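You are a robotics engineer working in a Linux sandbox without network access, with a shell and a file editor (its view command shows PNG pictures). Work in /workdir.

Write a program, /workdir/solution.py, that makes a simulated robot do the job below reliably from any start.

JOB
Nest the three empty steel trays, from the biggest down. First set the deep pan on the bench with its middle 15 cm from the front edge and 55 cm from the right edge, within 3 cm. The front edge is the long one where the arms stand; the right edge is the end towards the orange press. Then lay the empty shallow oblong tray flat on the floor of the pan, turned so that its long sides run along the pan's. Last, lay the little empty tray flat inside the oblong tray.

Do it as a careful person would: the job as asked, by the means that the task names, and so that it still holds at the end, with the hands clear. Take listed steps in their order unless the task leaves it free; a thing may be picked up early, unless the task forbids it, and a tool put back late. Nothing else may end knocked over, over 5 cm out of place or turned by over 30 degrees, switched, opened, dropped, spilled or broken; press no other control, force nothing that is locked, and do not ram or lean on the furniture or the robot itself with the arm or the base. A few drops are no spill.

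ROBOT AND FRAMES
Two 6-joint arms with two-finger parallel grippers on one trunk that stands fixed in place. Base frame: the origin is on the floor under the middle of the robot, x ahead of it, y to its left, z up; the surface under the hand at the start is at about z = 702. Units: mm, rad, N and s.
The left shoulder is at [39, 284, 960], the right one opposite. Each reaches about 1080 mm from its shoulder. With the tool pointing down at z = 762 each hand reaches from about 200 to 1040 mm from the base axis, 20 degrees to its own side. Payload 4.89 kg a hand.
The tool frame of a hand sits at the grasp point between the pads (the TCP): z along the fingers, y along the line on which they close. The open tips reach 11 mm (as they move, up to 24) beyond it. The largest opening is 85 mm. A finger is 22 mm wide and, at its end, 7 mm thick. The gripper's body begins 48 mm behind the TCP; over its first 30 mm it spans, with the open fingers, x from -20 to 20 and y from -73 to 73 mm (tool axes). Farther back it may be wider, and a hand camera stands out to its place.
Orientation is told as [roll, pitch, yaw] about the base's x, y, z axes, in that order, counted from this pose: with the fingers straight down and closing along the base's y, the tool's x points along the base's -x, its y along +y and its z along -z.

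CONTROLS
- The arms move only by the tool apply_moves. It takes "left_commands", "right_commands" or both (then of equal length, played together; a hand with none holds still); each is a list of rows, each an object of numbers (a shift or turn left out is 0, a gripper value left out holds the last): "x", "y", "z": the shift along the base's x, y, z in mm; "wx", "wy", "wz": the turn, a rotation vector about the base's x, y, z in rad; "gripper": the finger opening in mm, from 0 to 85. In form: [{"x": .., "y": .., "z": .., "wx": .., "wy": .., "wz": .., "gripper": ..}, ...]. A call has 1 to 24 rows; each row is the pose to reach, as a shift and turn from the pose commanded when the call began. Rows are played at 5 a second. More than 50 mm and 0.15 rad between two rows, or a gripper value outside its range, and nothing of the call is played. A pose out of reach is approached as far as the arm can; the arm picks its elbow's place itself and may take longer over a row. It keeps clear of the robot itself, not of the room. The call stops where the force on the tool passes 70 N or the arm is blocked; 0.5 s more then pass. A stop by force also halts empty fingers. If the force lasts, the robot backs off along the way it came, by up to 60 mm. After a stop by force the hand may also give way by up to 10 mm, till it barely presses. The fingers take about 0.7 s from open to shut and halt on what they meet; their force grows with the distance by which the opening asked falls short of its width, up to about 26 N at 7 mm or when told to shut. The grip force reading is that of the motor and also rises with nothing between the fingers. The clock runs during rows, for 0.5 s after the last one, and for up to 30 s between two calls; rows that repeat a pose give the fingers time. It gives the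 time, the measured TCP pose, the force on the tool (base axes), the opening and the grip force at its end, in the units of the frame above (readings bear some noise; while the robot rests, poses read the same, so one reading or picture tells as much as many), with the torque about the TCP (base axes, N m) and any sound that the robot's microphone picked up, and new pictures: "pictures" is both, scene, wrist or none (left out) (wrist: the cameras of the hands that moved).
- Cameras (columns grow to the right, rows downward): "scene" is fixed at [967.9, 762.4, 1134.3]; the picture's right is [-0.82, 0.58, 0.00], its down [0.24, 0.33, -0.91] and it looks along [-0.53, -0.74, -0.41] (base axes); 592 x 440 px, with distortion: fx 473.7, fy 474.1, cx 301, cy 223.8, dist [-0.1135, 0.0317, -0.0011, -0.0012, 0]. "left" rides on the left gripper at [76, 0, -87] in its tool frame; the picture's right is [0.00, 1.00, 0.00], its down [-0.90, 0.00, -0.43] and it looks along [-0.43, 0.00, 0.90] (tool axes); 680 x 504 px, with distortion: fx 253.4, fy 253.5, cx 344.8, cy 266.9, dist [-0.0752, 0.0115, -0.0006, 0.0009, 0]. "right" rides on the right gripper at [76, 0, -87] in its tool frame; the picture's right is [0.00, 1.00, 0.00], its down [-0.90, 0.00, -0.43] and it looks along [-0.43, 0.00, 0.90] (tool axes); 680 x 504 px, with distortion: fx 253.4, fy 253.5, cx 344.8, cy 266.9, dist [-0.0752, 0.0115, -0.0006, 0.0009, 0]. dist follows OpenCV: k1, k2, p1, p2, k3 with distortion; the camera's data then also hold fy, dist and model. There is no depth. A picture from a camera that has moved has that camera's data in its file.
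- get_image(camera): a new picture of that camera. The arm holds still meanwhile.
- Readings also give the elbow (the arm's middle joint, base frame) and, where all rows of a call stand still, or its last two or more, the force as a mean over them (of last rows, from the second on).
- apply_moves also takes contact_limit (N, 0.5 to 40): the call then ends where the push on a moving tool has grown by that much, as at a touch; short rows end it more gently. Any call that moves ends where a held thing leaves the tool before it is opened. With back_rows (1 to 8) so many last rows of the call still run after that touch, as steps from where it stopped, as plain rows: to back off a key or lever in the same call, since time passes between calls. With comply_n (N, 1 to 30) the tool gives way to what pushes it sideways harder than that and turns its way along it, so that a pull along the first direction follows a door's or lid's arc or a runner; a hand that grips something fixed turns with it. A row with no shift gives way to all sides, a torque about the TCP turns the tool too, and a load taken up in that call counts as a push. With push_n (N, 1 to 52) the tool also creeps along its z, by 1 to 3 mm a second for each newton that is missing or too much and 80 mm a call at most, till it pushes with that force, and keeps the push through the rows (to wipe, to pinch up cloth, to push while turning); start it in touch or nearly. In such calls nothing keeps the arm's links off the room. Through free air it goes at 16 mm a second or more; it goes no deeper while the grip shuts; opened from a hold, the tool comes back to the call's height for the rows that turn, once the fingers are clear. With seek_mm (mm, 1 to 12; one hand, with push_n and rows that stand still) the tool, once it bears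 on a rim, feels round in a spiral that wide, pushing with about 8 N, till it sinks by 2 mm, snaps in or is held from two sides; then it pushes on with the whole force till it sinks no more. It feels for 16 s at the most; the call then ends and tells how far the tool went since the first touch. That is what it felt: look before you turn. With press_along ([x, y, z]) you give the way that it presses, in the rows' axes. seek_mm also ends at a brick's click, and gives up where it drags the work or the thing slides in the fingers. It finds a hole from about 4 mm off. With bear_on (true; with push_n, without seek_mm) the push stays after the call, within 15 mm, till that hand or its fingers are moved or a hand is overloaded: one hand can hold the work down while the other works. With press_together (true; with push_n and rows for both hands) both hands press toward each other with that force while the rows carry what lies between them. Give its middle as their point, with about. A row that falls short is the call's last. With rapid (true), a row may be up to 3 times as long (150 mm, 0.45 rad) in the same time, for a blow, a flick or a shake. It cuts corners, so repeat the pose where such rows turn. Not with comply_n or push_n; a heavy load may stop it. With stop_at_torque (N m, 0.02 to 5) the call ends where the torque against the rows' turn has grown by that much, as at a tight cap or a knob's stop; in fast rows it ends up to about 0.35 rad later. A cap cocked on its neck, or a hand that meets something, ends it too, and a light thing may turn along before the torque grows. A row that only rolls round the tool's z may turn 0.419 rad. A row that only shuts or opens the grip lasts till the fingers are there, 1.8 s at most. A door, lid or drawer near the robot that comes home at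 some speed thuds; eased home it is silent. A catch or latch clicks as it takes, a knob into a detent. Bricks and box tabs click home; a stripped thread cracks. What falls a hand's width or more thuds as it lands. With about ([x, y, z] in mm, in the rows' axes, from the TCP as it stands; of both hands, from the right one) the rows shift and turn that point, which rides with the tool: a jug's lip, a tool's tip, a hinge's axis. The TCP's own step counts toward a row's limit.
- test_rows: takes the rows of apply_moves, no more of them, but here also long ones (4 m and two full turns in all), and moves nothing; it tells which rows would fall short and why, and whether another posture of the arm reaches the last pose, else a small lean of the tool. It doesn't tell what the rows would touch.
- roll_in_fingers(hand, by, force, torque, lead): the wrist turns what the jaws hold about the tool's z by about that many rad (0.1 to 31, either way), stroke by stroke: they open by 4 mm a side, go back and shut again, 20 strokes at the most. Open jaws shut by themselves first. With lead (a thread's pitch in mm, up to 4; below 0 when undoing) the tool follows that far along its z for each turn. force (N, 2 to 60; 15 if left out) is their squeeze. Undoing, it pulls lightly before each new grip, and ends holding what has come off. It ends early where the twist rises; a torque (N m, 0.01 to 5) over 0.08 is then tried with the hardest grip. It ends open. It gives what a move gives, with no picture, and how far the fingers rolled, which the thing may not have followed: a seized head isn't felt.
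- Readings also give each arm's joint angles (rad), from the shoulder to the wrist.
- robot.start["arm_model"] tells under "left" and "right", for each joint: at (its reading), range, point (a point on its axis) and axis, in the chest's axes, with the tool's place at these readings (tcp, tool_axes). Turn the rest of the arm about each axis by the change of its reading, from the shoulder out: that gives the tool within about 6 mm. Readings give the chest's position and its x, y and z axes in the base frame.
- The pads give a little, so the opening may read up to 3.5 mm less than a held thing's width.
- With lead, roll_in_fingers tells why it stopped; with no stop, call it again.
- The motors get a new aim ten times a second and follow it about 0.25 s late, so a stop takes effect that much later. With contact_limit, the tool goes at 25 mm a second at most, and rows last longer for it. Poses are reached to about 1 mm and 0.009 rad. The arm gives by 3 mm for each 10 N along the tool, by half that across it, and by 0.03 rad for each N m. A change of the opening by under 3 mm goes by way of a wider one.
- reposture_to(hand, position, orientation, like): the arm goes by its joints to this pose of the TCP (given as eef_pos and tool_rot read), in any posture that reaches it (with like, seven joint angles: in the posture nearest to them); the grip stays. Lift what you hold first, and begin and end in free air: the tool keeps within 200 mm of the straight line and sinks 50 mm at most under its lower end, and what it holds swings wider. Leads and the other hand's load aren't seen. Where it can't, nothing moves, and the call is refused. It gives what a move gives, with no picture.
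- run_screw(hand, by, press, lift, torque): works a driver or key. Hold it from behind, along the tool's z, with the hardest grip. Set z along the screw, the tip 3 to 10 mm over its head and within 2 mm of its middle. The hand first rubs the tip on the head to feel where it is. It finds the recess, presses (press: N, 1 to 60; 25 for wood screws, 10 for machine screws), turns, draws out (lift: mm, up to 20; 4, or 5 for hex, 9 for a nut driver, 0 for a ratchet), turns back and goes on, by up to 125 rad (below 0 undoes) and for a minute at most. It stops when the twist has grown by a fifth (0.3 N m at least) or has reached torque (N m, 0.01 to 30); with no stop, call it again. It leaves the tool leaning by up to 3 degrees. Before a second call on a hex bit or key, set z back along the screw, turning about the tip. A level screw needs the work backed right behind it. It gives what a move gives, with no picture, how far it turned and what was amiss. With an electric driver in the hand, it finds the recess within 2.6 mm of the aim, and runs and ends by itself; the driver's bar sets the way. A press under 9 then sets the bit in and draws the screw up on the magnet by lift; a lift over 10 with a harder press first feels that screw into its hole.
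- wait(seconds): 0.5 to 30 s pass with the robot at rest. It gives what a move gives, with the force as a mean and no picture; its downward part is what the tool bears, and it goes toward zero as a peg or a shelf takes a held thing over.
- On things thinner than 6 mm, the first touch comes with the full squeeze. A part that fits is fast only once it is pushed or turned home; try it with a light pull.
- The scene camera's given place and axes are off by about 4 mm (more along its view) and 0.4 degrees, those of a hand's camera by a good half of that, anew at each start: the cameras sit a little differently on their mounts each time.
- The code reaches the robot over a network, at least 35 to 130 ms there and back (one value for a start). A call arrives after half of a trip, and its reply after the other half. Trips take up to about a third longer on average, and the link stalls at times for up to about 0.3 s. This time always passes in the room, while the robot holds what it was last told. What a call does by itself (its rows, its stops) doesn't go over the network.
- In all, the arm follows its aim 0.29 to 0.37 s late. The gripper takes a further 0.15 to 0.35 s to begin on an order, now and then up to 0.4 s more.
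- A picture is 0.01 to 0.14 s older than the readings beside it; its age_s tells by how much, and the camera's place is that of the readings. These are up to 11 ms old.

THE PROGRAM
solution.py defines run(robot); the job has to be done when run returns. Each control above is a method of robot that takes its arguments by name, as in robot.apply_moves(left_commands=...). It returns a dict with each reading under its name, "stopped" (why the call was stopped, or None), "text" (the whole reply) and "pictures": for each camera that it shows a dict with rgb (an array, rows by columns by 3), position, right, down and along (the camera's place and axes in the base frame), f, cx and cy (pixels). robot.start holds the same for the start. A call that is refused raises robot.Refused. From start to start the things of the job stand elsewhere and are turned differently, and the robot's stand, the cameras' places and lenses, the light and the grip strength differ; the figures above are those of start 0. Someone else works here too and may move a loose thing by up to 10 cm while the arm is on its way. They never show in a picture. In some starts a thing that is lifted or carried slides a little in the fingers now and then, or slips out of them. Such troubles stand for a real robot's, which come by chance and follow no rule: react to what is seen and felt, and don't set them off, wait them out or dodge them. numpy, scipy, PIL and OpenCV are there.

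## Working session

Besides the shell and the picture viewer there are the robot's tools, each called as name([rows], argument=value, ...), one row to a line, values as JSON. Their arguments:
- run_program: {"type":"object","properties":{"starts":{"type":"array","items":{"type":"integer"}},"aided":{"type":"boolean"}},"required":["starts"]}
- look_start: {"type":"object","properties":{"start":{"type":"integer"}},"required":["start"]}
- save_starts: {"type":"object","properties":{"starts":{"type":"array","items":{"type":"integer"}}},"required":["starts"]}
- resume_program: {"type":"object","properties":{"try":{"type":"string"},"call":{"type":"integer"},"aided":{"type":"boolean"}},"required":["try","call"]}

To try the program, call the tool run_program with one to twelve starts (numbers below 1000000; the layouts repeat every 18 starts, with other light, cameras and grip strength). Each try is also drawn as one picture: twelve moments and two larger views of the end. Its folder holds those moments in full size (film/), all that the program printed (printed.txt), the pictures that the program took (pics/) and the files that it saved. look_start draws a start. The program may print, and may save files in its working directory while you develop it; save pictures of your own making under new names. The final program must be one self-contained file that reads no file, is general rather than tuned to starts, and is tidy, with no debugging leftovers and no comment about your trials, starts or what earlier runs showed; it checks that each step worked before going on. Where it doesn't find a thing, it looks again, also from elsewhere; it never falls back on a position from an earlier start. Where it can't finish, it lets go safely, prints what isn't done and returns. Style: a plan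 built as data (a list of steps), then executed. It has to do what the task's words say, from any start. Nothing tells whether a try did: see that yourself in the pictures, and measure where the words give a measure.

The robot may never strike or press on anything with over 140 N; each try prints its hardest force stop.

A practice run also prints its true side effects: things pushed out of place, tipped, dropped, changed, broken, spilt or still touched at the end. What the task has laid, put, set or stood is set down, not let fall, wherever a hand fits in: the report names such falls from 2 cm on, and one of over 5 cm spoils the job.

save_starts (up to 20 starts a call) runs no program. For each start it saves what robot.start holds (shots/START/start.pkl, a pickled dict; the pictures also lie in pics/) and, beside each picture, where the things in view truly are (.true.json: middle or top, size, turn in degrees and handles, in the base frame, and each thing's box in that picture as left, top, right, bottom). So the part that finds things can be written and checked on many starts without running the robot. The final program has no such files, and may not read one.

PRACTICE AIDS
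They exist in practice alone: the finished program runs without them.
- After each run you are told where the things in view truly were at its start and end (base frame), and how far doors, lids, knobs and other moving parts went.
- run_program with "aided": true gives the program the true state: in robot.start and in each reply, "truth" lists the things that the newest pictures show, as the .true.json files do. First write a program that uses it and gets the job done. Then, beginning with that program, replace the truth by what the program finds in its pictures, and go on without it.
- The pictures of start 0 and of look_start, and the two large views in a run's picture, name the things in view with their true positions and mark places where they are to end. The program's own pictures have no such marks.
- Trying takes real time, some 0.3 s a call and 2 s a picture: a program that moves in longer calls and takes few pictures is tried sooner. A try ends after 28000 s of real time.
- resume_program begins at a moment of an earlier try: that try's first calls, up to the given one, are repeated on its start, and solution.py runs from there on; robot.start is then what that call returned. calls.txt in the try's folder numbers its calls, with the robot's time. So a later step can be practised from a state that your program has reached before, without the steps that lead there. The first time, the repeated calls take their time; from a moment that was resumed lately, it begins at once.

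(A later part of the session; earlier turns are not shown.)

run_program(starts=[3600,3601,3602,3603,3604,3605,3606,3607,3608])

```text
start 3600: the program ran to its end; ended at 167 s after 110 calls; force stops 0; side effects: none; picture: runs/018_start3600/film.png
truly, at the start (base frame, mm): wash pan middle [664.0, 117.0, 727.0], turned 180.0 degrees; bare front strip top [620.0, 0.0, 702.0], turned 180.0 degrees; bolt tray middle [567.0, 321.0, 712.0], turned -14.0 degrees; wash pan top [664.0, 117.0, 705.0], turned 180.0 degrees; seal tray middle [600.0, -507.0, 709.0], turned 150.0 degrees; bolt tray top [567.0, 321.0, 705.0], turned -14.0 degrees; cam bearing cap middle [815.0, 175.0, 713.0], turned 180.0 degrees; cam bearing cap middle [817.0, 217.0, 713.0], turned 179.0 degrees; cam bearing cap middle [813.0, 259.0, 713.0], turned 179.0 degrees; cam bearing cap middle [818.0, 301.0, 713.0], turned -179.0 degrees; cam bearing cap middle [816.0, 343.0, 713.0], turned -178.0 degrees; wire hook middle [810.0, -475.0, 704.0], turned -155.0 degrees
truly, at the end (base frame, mm): wash pan middle [637.0, -168.0, 727.0], turned 180.0 degrees; bare front strip top [620.0, 0.0, 702.0], turned 180.0 degrees; bolt tray middle [637.0, -178.0, 716.0], turned -1.0 degrees; wash pan top [637.0, -168.0, 705.0], turned 180.0 degrees; seal tray middle [637.0, -170.0, 717.0], turned 179.0 degrees; bolt tray top [637.0, -178.0, 709.0], turned -1.0 degrees; cam bearing cap middle [816.0, 343.0, 713.0], turned -178.0 degrees; cam bearing cap middle [818.0, 301.0, 713.0], turned -179.0 degrees; cam bearing cap middle [813.0, 259.0, 713.0], turned 179.0 degrees; wire hook middle [810.0, -475.0, 704.0], turned -155.0 degrees; cam bearing cap middle [817.0, 217.0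, 713.0], turned 179.0 degrees; cam bearing cap middle [815.0, 175.0, 713.0], turned 180.0 degrees; spring retainer middle [919.0, 339.0, 710.0], turned 180.0 degrees; spring retainer middle [919.0, 287.0, 710.0], turned 180.0 degrees; spring retainer middle [919.0, 389.0, 710.0], turned 180.0 degrees; wire brush middle [780.0, 625.0, 722.0], turned -90.0 degrees
truly, parts that move: second valve guide slides from 0 (shut) to 1 (open) mm: 0 at the start, 0 to 0 on the way, 0 at the end; third valve guide slides from 0 (shut) to 1 (open) mm: 0 at the start, 0 to 0 on the way, 0 at the end; fourth valve guide slides from 0 (shut) to 1 (open) mm: 0 at the start, 0 to 0 on the way, 0 at the end; fifth valve guide slides from 0 (shut) to 1 (open) mm: 0 at the start, 0 to 0 on the way, 0 at the end; sixth valve guide slides from 0 (shut) to 1 (open) mm: 0 at the start, 0 to 0 on the way, 0 at the end
Step: set the deep pan at its place on the bench
Setback: the deep pan has been moved
Step: set the deep pan at its place on the bench
Step: lay the oblong tray flat in the pan
Step: lay the little tray flat in the oblong tray
Setback: the little tray slipped out of the fingers
Step: lay the little tray flat in the oblong tray
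Done: the three trays are nested at the pan's place.

start 3601: the program ran to its end; ended at 126 s after 83 calls; force stops 0; side effects: none; picture: runs/018_start3601/film.png
truly, at the start (base frame, mm): wash pan middle [596.0, 251.0, 727.0], turned 180.0 degrees; bare front strip top [620.0, 50.0, 702.0], turned 180.0 degrees; bolt tray middle [638.0, 516.0, 712.0], turned -76.0 degrees; wash pan top [596.0, 251.0, 705.0], turned 180.0 degrees; seal tray middle [561.0, -473.0, 709.0], turned -89.0 degrees; bolt tray top [638.0, 516.0, 705.0], turned -76.0 degrees; cam bearing cap middle [813.0, 309.0, 713.0], turned 179.0 degrees; cam bearing cap middle [818.0, 351.0, 713.0], turned -179.0 degrees; cam bearing cap middle [816.0, 393.0, 713.0], turned -178.0 degrees; cam bearing cap middle [817.0, 267.0, 713.0], turned 179.0 degrees; cam bearing cap middle [815.0, 225.0, 713.0], turned 180.0 degrees; wire hook middle [810.0, -425.0, 704.0], turned -155.0 degrees; spring retainer middle [919.0, 337.0, 710.0], turned 180.0 degrees; spring retainer middle [919.0, 389.0, 710.0], turned 180.0 degrees; spring retainer middle [920.0, 291.0, 710.0], turned 180.0 degrees; spring retainer middle [919.0, 439.0, 710.0], turned 180.0 degrees
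truly, at the end (base frame, mm): wash pan middle [636.0, -121.0, 727.0], turned -180.0 degrees; bare front strip top [620.0, 50.0, 702.0], turned 180.0 degrees; bolt tray middle [637.0, -128.0, 716.0], turned 0.0 degrees; wash pan top [636.0, -121.0, 705.0], turned -180.0 degrees; seal tray middle [635.0, -122.0, 717.0], turned -1.0 degrees; bolt tray top [637.0, -128.0, 709.0], turned 0.0 degrees; cam bearing cap middle [813.0, 309.0, 713.0], turned 179.0 degrees; cam bearing cap middle [818.0, 351.0, 713.0], turned -179.0 degrees; cam bearing cap middle [816.0, 393.0, 713.0], turned -178.0 degrees; cam bearing cap middle [817.0, 267.0, 713.0], turned 179.0 degrees; wire hook middle [810.0, -425.0, 704.0], turned -155.0 degrees; cam bearing cap middle [815.0, 225.0, 713.0], turned 180.0 degrees; mobile phone middle [828.0, -595.0, 706.0], turned -172.0 degrees; spring retainer middle [919.0, 337.0, 710.0], turned 180.0 degrees; spring retainer middle [920.0, 291.0, 710.0], turned 180.0 degrees; spring retainer middle [919.0, 389.0, 710.0], turned 180.0 degrees
truly, parts that move: fifth valve guide slides from 0 (shut) to 1 (open) mm: 0 at the start, 0 to 0 on the way, 0 at the end; sixth valve guide slides from 0 (shut) to 1 (open) mm: 0 at the start, 0 to 0 on the way, 0 at the end
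Step: set the deep pan at its place on the bench
Step: lay the oblong tray flat in the pan
Step: lay the little tray flat in the oblong tray
Done: the three trays are nested at the pan's place.

start 3602: the program ran to its end; ended at 174 s after 121 calls; force stops 0; side effects: none; picture: runs/018_start3602/film.png
truly, at the start (base frame, mm): wash pan middle [547.0, 172.0, 727.0], turned 180.0 degrees; bare front strip top [570.0, 100.0, 702.0], turned 180.0 degrees; bolt tray middle [526.0, 450.0, 712.0], turned -146.0 degrees; wash pan top [547.0, 172.0, 705.0], turned 180.0 degrees; seal tray middle [590.0, -334.0, 709.0], turned 145.0 degrees; bolt tray top [526.0, 450.0, 705.0], turned -146.0 degrees; cam bearing cap middle [766.0, 443.0, 713.0], turned -178.0 degrees; cam bearing cap middle [768.0, 401.0, 713.0], turned -179.0 degrees; cam bearing cap middle [763.0, 359.0, 713.0], turned 179.0 degrees; cam bearing cap middle [768.0, 317.0, 713.0], turned 179.0 degrees; cam bearing cap middle [765.0, 275.0, 713.0], turned 180.0 degrees; wire hook middle [760.0, -375.0, 704.0], turned -155.0 degrees; spring retainer middle [869.0, 439.0, 710.0], turned 180.0 degrees; spring retainer middle [869.0, 387.0, 710.0], turned 180.0 degrees; fifth valve guide middle [998.0, -165.0, 839.0], slid to 0.0 (shut 0.0, open 1.0); spring retainer middle [869.0, 489.0, 710.0], turned 180.0 degrees
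truly, at the end (base frame, mm): wash pan middle [595.0, -70.0, 727.0], turned -180.0 degrees; bare front strip top [570.0, 100.0, 702.0], turned 180.0 degrees; bolt tray middle [593.0, -77.0, 716.0], turned 179.0 degrees; wash pan top [595.0, -70.0, 705.0], turned -180.0 degrees; seal tray middle [595.0, -72.0, 717.0], turned 178.0 degrees; bolt tray top [593.0, -77.0, 709.0], turned 179.0 degrees; cam bearing cap middle [763.0, 359.0, 713.0], turned 179.0 degrees; cam bearing cap middle [768.0, 317.0, 713.0], turned 179.0 degrees; cam bearing cap middle [765.0, 275.0, 713.0], turned 180.0 degrees; cam bearing cap middle [768.0, 401.0, 713.0], turned -179.0 degrees; wire hook middle [760.0, -375.0, 704.0], turned -155.0 degrees; cam bearing cap middle [766.0, 443.0, 713.0], turned -178.0 degrees; mobile phone middle [778.0, -545.0, 706.0], turned -172.0 degrees; spring retainer middle [871.0, 341.0, 710.0], turned 180.0 degrees; spring retainer middle [869.0, 387.0, 710.0], turned 180.0 degrees; spring retainer middle [869.0, 439.0, 710.0], turned 180.0 degrees
truly, parts that move: fifth valve guide slides from 0 (shut) to 1 (open) mm: 0 at the start, 0 to 0 on the way, 0 at the end; fourth valve guide slides from 0 (shut) to 1 (open) mm: 0 at the start, 0 to 0 on the way, 0 at the end; third valve guide slides from 0 (shut) to 1 (open) mm: 0 at the start, 0 to 0 on the way, 0 at the end; second valve guide slides from 0 (shut) to 1 (open) mm: 0 at the start, 0 to 0 on the way, 0 at the end
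Step: set the deep pan at its place on the bench
Step: lay the oblong tray flat in the pan
Setback: the oblong tray has slid in the fingers
Step: lay the oblong tray flat in the pan
Setback: the oblong tray slipped out of the fingers
Step: lay the oblong tray flat in the pan
Step: lay the little tray flat in the oblong tray
Done: the three trays are nested at the pan's place.

start 3603: the program ran to its end; ended at 129 s after 80 calls; force stops 0; side effects: none; picture: runs/018_start3603/film.png
truly, at the start (base frame, mm): wash pan middle [558.0, 74.0, 727.0], turned 180.0 degrees; bare front strip top [570.0, 0.0, 702.0], turned 180.0 degrees; bolt tray middle [542.0, 363.0, 712.0], turned 30.0 degrees; wash pan top [558.0, 74.0, 705.0], turned 180.0 degrees; seal tray middle [494.0, -513.0, 709.0], turned 128.0 degrees; bolt tray top [542.0, 363.0, 705.0], turned 30.0 degrees; cam bearing cap middle [765.0, 175.0, 713.0], turned 180.0 degrees; cam bearing cap middle [767.0, 217.0, 713.0], turned 179.0 degrees; cam bearing cap middle [763.0, 259.0, 713.0], turned 179.0 degrees; wire hook middle [760.0, -475.0, 704.0], turned -155.0 degrees; cam bearing cap middle [768.0, 301.0, 713.0], turned -179.0 degrees; cam bearing cap middle [766.0, 343.0, 713.0], turned -178.0 degrees; seventh valve guide middle [1008.0, -362.0, 839.0], slid to 0.0 (shut 0.0, open 1.0); sixth valve guide middle [1003.0, -314.0, 839.0], slid to 0.0 (shut 0.0, open 1.0); grey rag middle [1007.0, -444.0, 834.0]; fifth valve guide middle [998.0, -265.0, 839.0], slid to 0.0 (shut 0.0, open 1.0)
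truly, at the end (base frame, mm): wash pan middle [593.0, -172.0, 727.0], turned 178.0 degrees; bare front strip top [570.0, 0.0, 702.0], turned 180.0 degrees; bolt tray middle [593.0, -185.0, 716.0], turned -1.0 degrees; wash pan top [593.0, -172.0, 705.0], turned 178.0 degrees; seal tray middle [594.0, -177.0, 717.0], turned 179.0 degrees; bolt tray top [593.0, -185.0, 709.0], turned -1.0 degrees; cam bearing cap middle [766.0, 343.0, 713.0], turned -178.0 degrees; cam bearing cap middle [768.0, 301.0, 713.0], turned -179.0 degrees; cam bearing cap middle [763.0, 259.0, 713.0], turned 179.0 degrees; wire hook middle [760.0, -475.0, 704.0], turned -155.0 degrees; cam bearing cap middle [767.0, 217.0, 713.0], turned 179.0 degrees; cam bearing cap middle [765.0, 175.0, 713.0], turned 180.0 degrees; spring retainer middle [869.0, 339.0, 710.0], turned 180.0 degrees; spring retainer middle [869.0, 287.0, 710.0], turned 180.0 degrees; spring retainer middle [869.0, 389.0, 710.0], turned 180.0 degrees; spring retainer middle [870.0, 241.0, 710.0], turned 180.0 degrees
truly, parts that move: seventh valve guide slides from 0 (shut) to 1 (open) mm: 0 at the start, 0 to 0 on the way, 0 at the end; sixth valve guide slides from 0 (shut) to 1 (open) mm: 0 at the start, 0 to 0 on the way, 0 at the end; fifth valve guide slides from 0 (shut) to 1 (open) mm: 0 at the start, 0 to 0 on the way, 0 at the end; second valve guide slides from 0 (shut) to 1 (open) mm: 0 at the start, 0 to 0 on the way, 0 at the end; third valve guide slides from 0 (shut) to 1 (open) mm: 0 at the start, 0 to 0 on the way, 0 at the end; fourth valve guide slides from 0 (shut) to 1 (open) mm: 0 at the start, 0 to 0 on the way, 0 at the end
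Step: set the deep pan at its place on the bench
Step: lay the oblong tray flat in the pan
Step: lay the little tray flat in the oblong tray
Done: the three trays are nested at the pan's place.

start 3604: the program ran to its end; ended at 138 s after 91 calls; force stops 0; side effects: none; picture: runs/018_start3604/film.png
truly, at the start (base frame, mm): wash pan middle [653.0, 204.0, 727.0], turned 180.0 degrees; bare front strip top [670.0, 50.0, 702.0], turned 180.0 degrees; bolt tray middle [633.0, 546.0, 712.0], turned 171.0 degrees; wash pan top [653.0, 204.0, 705.0], turned 180.0 degrees; seal tray middle [685.0, -464.0, 709.0], turned -73.0 degrees; bolt tray top [633.0, 546.0, 705.0], turned 171.0 degrees; wire hook middle [860.0, -425.0, 704.0], turned -155.0 degrees; cam bearing cap middle [863.0, 309.0, 713.0], turned 179.0 degrees; cam bearing cap middle [868.0, 351.0, 713.0], turned -179.0 degrees; cam bearing cap middle [867.0, 267.0, 713.0], turned 179.0 degrees; cam bearing cap middle [866.0, 393.0, 713.0], turned -178.0 degrees; cam bearing cap middle [865.0, 225.0, 713.0], turned 180.0 degrees; sixth valve guide middle [1103.0, -264.0, 839.0], slid to 0.0 (shut 0.0, open 1.0); fourth valve guide middle [1093.0, -167.0, 839.0], slid to 0.0 (shut 0.0, open 1.0); seventh valve guide middle [1108.0, -312.0, 839.0], slid to 0.0 (shut 0.0, open 1.0); third valve guide middle [1087.0, -118.0, 839.0], slid to 0.0 (shut 0.0, open 1.0)
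truly, at the end (base frame, mm): wash pan middle [682.0, -121.0, 727.0], turned -180.0 degrees; bare front strip top [670.0, 50.0, 702.0], turned 180.0 degrees; bolt tray middle [683.0, -127.0, 716.0], turned -180.0 degrees; wash pan top [682.0, -121.0, 705.0], turned -180.0 degrees; seal tray middle [686.0, -120.0, 717.0], turned 0.0 degrees; bolt tray top [683.0, -127.0, 709.0], turned -180.0 degrees; cam bearing cap middle [863.0, 309.0, 713.0], turned 179.0 degrees; cam bearing cap middle [868.0, 351.0, 713.0], turned -179.0 degrees; cam bearing cap middle [866.0, 393.0, 713.0], turned -178.0 degrees; cam bearing cap middle [867.0, 267.0, 713.0], turned 179.0 degrees; cam bearing cap middle [865.0, 225.0, 713.0], turned 180.0 degrees; wire hook middle [860.0, -425.0, 704.0], turned -155.0 degrees; mobile phone middle [878.0, -595.0, 706.0], turned -172.0 degrees; spring retainer middle [969.0, 337.0, 710.0], turned 180.0 degrees; spring retainer middle [970.0, 291.0, 710.0], turned 180.0 degrees
truly, parts that move: sixth valve guide slides from 0 (shut) to 1 (open) mm: 0 at the start, 0 to 0 on the way, 0 at the end; fourth valve guide slides from 0 (shut) to 1 (open) mm: 0 at the start, 0 to 0 on the way, 0 at the end; seventh valve guide slides from 0 (shut) to 1 (open) mm: 0 at the start, 0 to 0 on the way, 0 at the end; third valve guide slides from 0 (shut) to 1 (open) mm: 0 at the start, 0 to 0 on the way, 0 at the end; second valve guide slides from 0 (shut) to 1 (open) mm: 0 at the start, 0 to 0 on the way, 0 at the end
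Step: set the deep pan at its place on the bench
Step: lay the oblong tray flat in the pan
Setback: the oblong tray has been moved
Step: lay the oblong tray flat in the pan
Step: lay the little tray flat in the oblong tray
Done: the three trays are nested at the pan's place.

start 3605: the program ran to its end; ended at 138 s after 89 calls; force stops 0; side effects: none; picture: runs/018_start3605/film.png
truly, at the start (base frame, mm): wash pan middle [516.0, 126.0, 727.0], turned -180.0 degrees; bare front strip top [570.0, 0.0, 702.0], turned -180.0 degrees; bolt tray middle [606.0, 356.0, 712.0], turned -2.0 degrees; wash pan top [516.0, 126.0, 705.0], turned -180.0 degrees; seal tray middle [494.0, -534.0, 709.0], turned -115.0 degrees; bolt tray top [606.0, 356.0, 705.0], turned -2.0 degrees; cam bearing cap middle [765.0, 175.0, 713.0], turned 180.0 degrees; cam bearing cap middle [767.0, 217.0, 713.0], turned 179.0 degrees; cam bearing cap middle [763.0, 259.0, 713.0], turned 179.0 degrees; wire hook middle [760.0, -475.0, 704.0], turned -155.0 degrees; cam bearing cap middle [768.0, 301.0, 713.0], turned -179.0 degrees; cam bearing cap middle [765.0, 343.0, 713.0], turned -178.0 degrees; spring retainer middle [870.0, 242.0, 710.0], turned -180.0 degrees
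truly, at the end (base frame, mm): wash pan middle [588.0, -167.0, 727.0], turned -180.0 degrees; bare front strip top [570.0, 0.0, 702.0], turned -180.0 degrees; bolt tray middle [590.0, -177.0, 716.0], turned -1.0 degrees; wash pan top [588.0, -167.0, 705.0], turned -180.0 degrees; seal tray middle [591.0, -169.0, 717.0], turned 179.0 degrees; bolt tray top [590.0, -177.0, 709.0], turned -1.0 degrees; cam bearing cap middle [765.0, 343.0, 713.0], turned -178.0 degrees; cam bearing cap middle [768.0, 301.0, 713.0], turned -179.0 degrees; cam bearing cap middle [763.0, 259.0, 713.0], turned 179.0 degrees; wire hook middle [760.0, -475.0, 704.0], turned -155.0 degrees; cam bearing cap middle [767.0, 217.0, 713.0], turned 179.0 degrees; cam bearing cap middle [765.0, 175.0, 713.0], turned 180.0 degrees; spring retainer middle [868.0, 340.0, 710.0], turned -180.0 degrees; spring retainer middle [868.0, 288.0, 710.0], turned -180.0 degrees; spring retainer middle [869.0, 389.0, 710.0], turned -180.0 degrees; spring retainer middle [870.0, 242.0, 710.0], turned -180.0 degrees
truly, parts that move: second valve guide slides from 0 (shut) to 1 (open) mm: 0 at the start, 0 to 0 on the way, 0 at the end; third valve guide slides from 0 (shut) to 1 (open) mm: 0 at the start, 0 to 0 on the way, 0 at the end; seventh valve guide slides from 0 (shut) to 1 (open) mm: 0 at the start, 0 to 0 on the way, 0 at the end; fourth valve guide slides from 0 (shut) to 1 (open) mm: 0 at the start, 0 to 0 on the way, 0 at the end; fifth valve guide slides from 0 (shut) to 1 (open) mm: 0 at the start, 0 to 0 on the way, 0 at the end; sixth valve guide slides from 0 (shut) to 1 (open) mm: 0 at the start, 0 to 0 on the way, 0 at the end
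Step: set the deep pan at its place on the bench
Step: lay the oblong tray flat in the pan
Setback: the oblong tray has been moved
Step: lay the oblong tray flat in the pan
Step: lay the little tray flat in the oblong tray
Done: the three trays are nested at the pan's place.

start 3606: the program ran to its end; ended at 176 s after 112 calls; force stops 0; side effects: none; picture: runs/018_start3606/film.png
truly, at the start (base frame, mm): wash pan middle [574.0, 163.0, 727.0], turned 180.0 degrees; bare front strip top [620.0, 0.0, 702.0], turned 180.0 degrees; bolt tray middle [604.0, 513.0, 712.0], turned -119.0 degrees; wash pan top [574.0, 163.0, 705.0], turned 180.0 degrees; seal tray middle [658.0, -348.0, 709.0], turned -25.0 degrees; bolt tray top [604.0, 513.0, 705.0], turned -119.0 degrees; cam bearing cap middle [818.0, 301.0, 713.0], turned -179.0 degrees; cam bearing cap middle [816.0, 343.0, 713.0], turned -178.0 degrees; cam bearing cap middle [813.0, 259.0, 713.0], turned 179.0 degrees; cam bearing cap middle [817.0, 217.0, 713.0], turned 179.0 degrees; cam bearing cap middle [815.0, 175.0, 713.0], turned 180.0 degrees; spring retainer middle [919.0, 287.0, 710.0], turned 180.0 degrees; spring retainer middle [919.0, 339.0, 710.0], turned 180.0 degrees; spring retainer middle [920.0, 241.0, 710.0], turned 180.0 degrees; spring retainer middle [919.0, 389.0, 710.0], turned 180.0 degrees; spring retainer middle [960.0, 290.0, 710.0], turned 180.0 degrees
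truly, at the end (base frame, mm): wash pan middle [640.0, -164.0, 727.0], turned -180.0 degrees; bare front strip top [620.0, 0.0, 702.0], turned 180.0 degrees; bolt tray middle [640.0, -170.0, 716.0], turned -179.0 degrees; wash pan top [640.0, -164.0, 705.0], turned -180.0 degrees; seal tray middle [641.0, -163.0, 717.0], turned 1.0 degrees; bolt tray top [640.0, -170.0, 709.0], turned -179.0 degrees; cam bearing cap middle [816.0, 343.0, 713.0], turned -178.0 degrees; cam bearing cap middle [818.0, 301.0, 713.0], turned -179.0 degrees; cam bearing cap middle [813.0, 259.0, 713.0], turned 179.0 degrees; wire hook middle [810.0, -475.0, 704.0], turned -155.0 degrees; cam bearing cap middle [817.0, 217.0, 713.0], turned 179.0 degrees; cam bearing cap middle [815.0, 175.0, 713.0], turned 180.0 degrees; spring retainer middle [919.0, 339.0, 710.0], turned 180.0 degrees; spring retainer middle [919.0, 287.0, 710.0], turned 180.0 degrees; wire brush middle [780.0, 625.0, 722.0], turned -90.0 degrees; spring retainer middle [919.0, 389.0, 710.0], turned 180.0 degrees
truly, parts that move: fourth valve guide slides from 0 (shut) to 1 (open) mm: 0 at the start, 0 to 0 on the way, 0 at the end; fifth valve guide slides from 0 (shut) to 1 (open) mm: 0 at the start, 0 to 0 on the way, 0 at the end; third valve guide slides from 0 (shut) to 1 (open) mm: 0 at the start, 0 to 0 on the way, 0 at the end; second valve guide slides from 0 (shut) to 1 (open) mm: 0 at the start, 0 to 0 on the way, 0 at the end; sixth valve guide slides from 0 (shut) to 1 (open) mm: 0 at the start, 0 to 0 on the way, 0 at the end
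Step: set the deep pan at its place on the bench
Step: lay the oblong tray flat in the pan
Setback: the oblong tray has been moved
Step: lay the oblong tray flat in the pan
Setback: the oblong tray has slid in the fingers
Step: lay the oblong tray flat in the pan
Step: lay the little tray flat in the oblong tray
Done: the three trays are nested at the pan's place.

start 3607: the program ran to its end; ended at 125 s after 79 calls; force stops 0; side effects: none; picture: runs/018_start3607/film.png
truly, at the start (base frame, mm): wash pan middle [625.0, 162.0, 727.0], turned 180.0 degrees; bare front strip top [620.0, 50.0, 702.0], turned 180.0 degrees; bolt tray middle [607.0, 567.0, 712.0], turned -98.0 degrees; wash pan top [625.0, 162.0, 705.0], turned 180.0 degrees; seal tray middle [582.0, -502.0, 709.0], turned 79.0 degrees; bolt tray top [607.0, 567.0, 705.0], turned -98.0 degrees; cam bearing cap middle [813.0, 309.0, 713.0], turned 179.0 degrees; cam bearing cap middle [817.0, 267.0, 713.0], turned 179.0 degrees; cam bearing cap middle [815.0, 225.0, 713.0], turned 180.0 degrees; cam bearing cap middle [818.0, 351.0, 713.0], turned -179.0 degrees; cam bearing cap middle [816.0, 393.0, 713.0], turned -178.0 degrees; spring retainer middle [920.0, 291.0, 710.0], turned 180.0 degrees; spring retainer middle [919.0, 337.0, 710.0], turned 180.0 degrees; spring retainer middle [919.0, 389.0, 710.0], turned 180.0 degrees; spring retainer middle [960.0, 290.0, 710.0], turned 180.0 degrees; spring retainer middle [960.0, 340.0, 710.0], turned 180.0 degrees
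truly, at the end (base frame, mm): wash pan middle [637.0, -121.0, 727.0], turned 180.0 degrees; bare front strip top [620.0, 50.0, 702.0], turned 180.0 degrees; bolt tray middle [639.0, -128.0, 716.0], turned 179.0 degrees; wash pan top [637.0, -121.0, 705.0], turned 180.0 degrees; seal tray middle [639.0, -121.0, 717.0], turned -1.0 degrees; bolt tray top [639.0, -128.0, 709.0], turned 179.0 degrees; cam bearing cap middle [813.0, 309.0, 713.0], turned 179.0 degrees; cam bearing cap middle [818.0, 351.0, 713.0], turned -179.0 degrees; cam bearing cap middle [816.0, 393.0, 713.0], turned -178.0 degrees; cam bearing cap middle [817.0, 267.0, 713.0], turned 179.0 degrees; wire hook middle [810.0, -425.0, 704.0], turned -155.0 degrees; cam bearing cap middle [815.0, 225.0, 713.0], turned 180.0 degrees; mobile phone middle [828.0, -595.0, 706.0], turned -172.0 degrees; spring retainer middle [919.0, 337.0, 710.0], turned 180.0 degrees; spring retainer middle [920.0, 291.0, 710.0], turned 180.0 degrees; spring retainer middle [919.0, 389.0, 710.0], turned 180.0 degrees
truly, parts that move: second valve guide slides from 0 (shut) to 1 (open) mm: 0 at the start, 0 to 0 on the way, 0 at the end; third valve guide slides from 0 (shut) to 1 (open) mm: 0 at the start, 0 to 0 on the way, 0 at the end; fourth valve guide slides from 0 (shut) to 1 (open) mm: 0 at the start, 0 to 0 on the way, 0 at the end; fifth valve guide slides from 0 (shut) to 1 (open) mm: 0 at the start, 0 to 0 on the way, 0 at the end; sixth valve guide slides from 0 (shut) to 1 (open) mm: 0 at the start, 0 to 0 on the way, 0 at the end
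Step: set the deep pan at its place on the bench
Step: lay the oblong tray flat in the pan
Step: lay the little tray flat in the oblong tray
Done: the three trays are nested at the pan's place.

start 3608: the program ran to its end; ended at 121 s after 80 calls; force stops 0; side effects: none; picture: runs/018_start3608/film.png
truly, at the start (base frame, mm): wash pan middle [550.0, 142.0, 727.0], turned 180.0 degrees; bare front strip top [570.0, 50.0, 702.0], turned 180.0 degrees; bolt tray middle [564.0, 464.0, 712.0], turned -107.0 degrees; wash pan top [550.0, 142.0, 705.0], turned 180.0 degrees; seal tray middle [541.0, -523.0, 709.0], turned -77.0 degrees; bolt tray top [564.0, 464.0, 705.0], turned -107.0 degrees; wire hook middle [760.0, -425.0, 704.0], turned -155.0 degrees; sixth valve guide middle [1003.0, -264.0, 839.0], slid to 0.0 (shut 0.0, open 1.0); grey rag middle [1007.0, -394.0, 834.0]; fifth valve guide middle [998.0, -215.0, 839.0], slid to 0.0 (shut 0.0, open 1.0); cam bearing cap middle [765.0, 225.0, 713.0], turned 180.0 degrees; fourth valve guide middle [993.0, -167.0, 839.0], slid to 0.0 (shut 0.0, open 1.0); cam bearing cap middle [767.0, 267.0, 713.0], turned 179.0 degrees; cylinder head middle [1004.0, -185.0, 806.0], turned -174.0 degrees; cam bearing cap middle [763.0, 309.0, 713.0], turned 179.0 degrees; mobile phone middle [778.0, -595.0, 706.0], turned -172.0 degrees
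truly, at the end (base frame, mm): wash pan middle [595.0, -116.0, 727.0], turned 180.0 degrees; bare front strip top [570.0, 50.0, 702.0], turned 180.0 degrees; bolt tray middle [594.0, -125.0, 716.0], turned 179.0 degrees; wash pan top [595.0, -116.0, 705.0], turned 180.0 degrees; seal tray middle [595.0, -117.0, 717.0], turned -1.0 degrees; bolt tray top [594.0, -125.0, 709.0], turned 179.0 degrees; cam bearing cap middle [763.0, 309.0, 713.0], turned 179.0 degrees; cam bearing cap middle [768.0, 351.0, 713.0], turned -179.0 degrees; cam bearing cap middle [766.0, 393.0, 713.0], turned -178.0 degrees; cam bearing cap middle [767.0, 267.0, 713.0], turned 179.0 degrees; wire hook middle [760.0, -425.0, 704.0], turned -155.0 degrees; cam bearing cap middle [765.0, 225.0, 713.0], turned 180.0 degrees; mobile phone middle [778.0, -595.0, 706.0], turned -172.0 degrees; spring retainer middle [869.0, 337.0, 710.0], turned 180.0 degrees; spring retainer middle [870.0, 291.0, 710.0], turned 180.0 degrees; spring retainer middle [869.0, 389.0, 710.0], turned 180.0 degrees
truly, parts that move: sixth valve guide slides from 0 (shut) to 1 (open) mm: 0 at the start, 0 to 0 on the way, 0 at the end; fifth valve guide slides from 0 (shut) to 1 (open) mm: 0 at the start, 0 to 0 on the way, 0 at the end; fourth valve guide slides from 0 (shut) to 1 (open) mm: 0 at the start, 0 to 0 on the way, 0 at the end; third valve guide slides from 0 (shut) to 1 (open) mm: 0 at the start, 0 to 0 on the way, 0 at the end; seventh valve guide slides from 0 (shut) to 1 (open) mm: 0 at the start, 0 to 0 on the way, 0 at the end
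Step: set the deep pan at its place on the bench
Step: lay the oblong tray flat in the pan
Step: lay the little tray flat in the oblong tray
Done: the three trays are nested at the pan's place.
```

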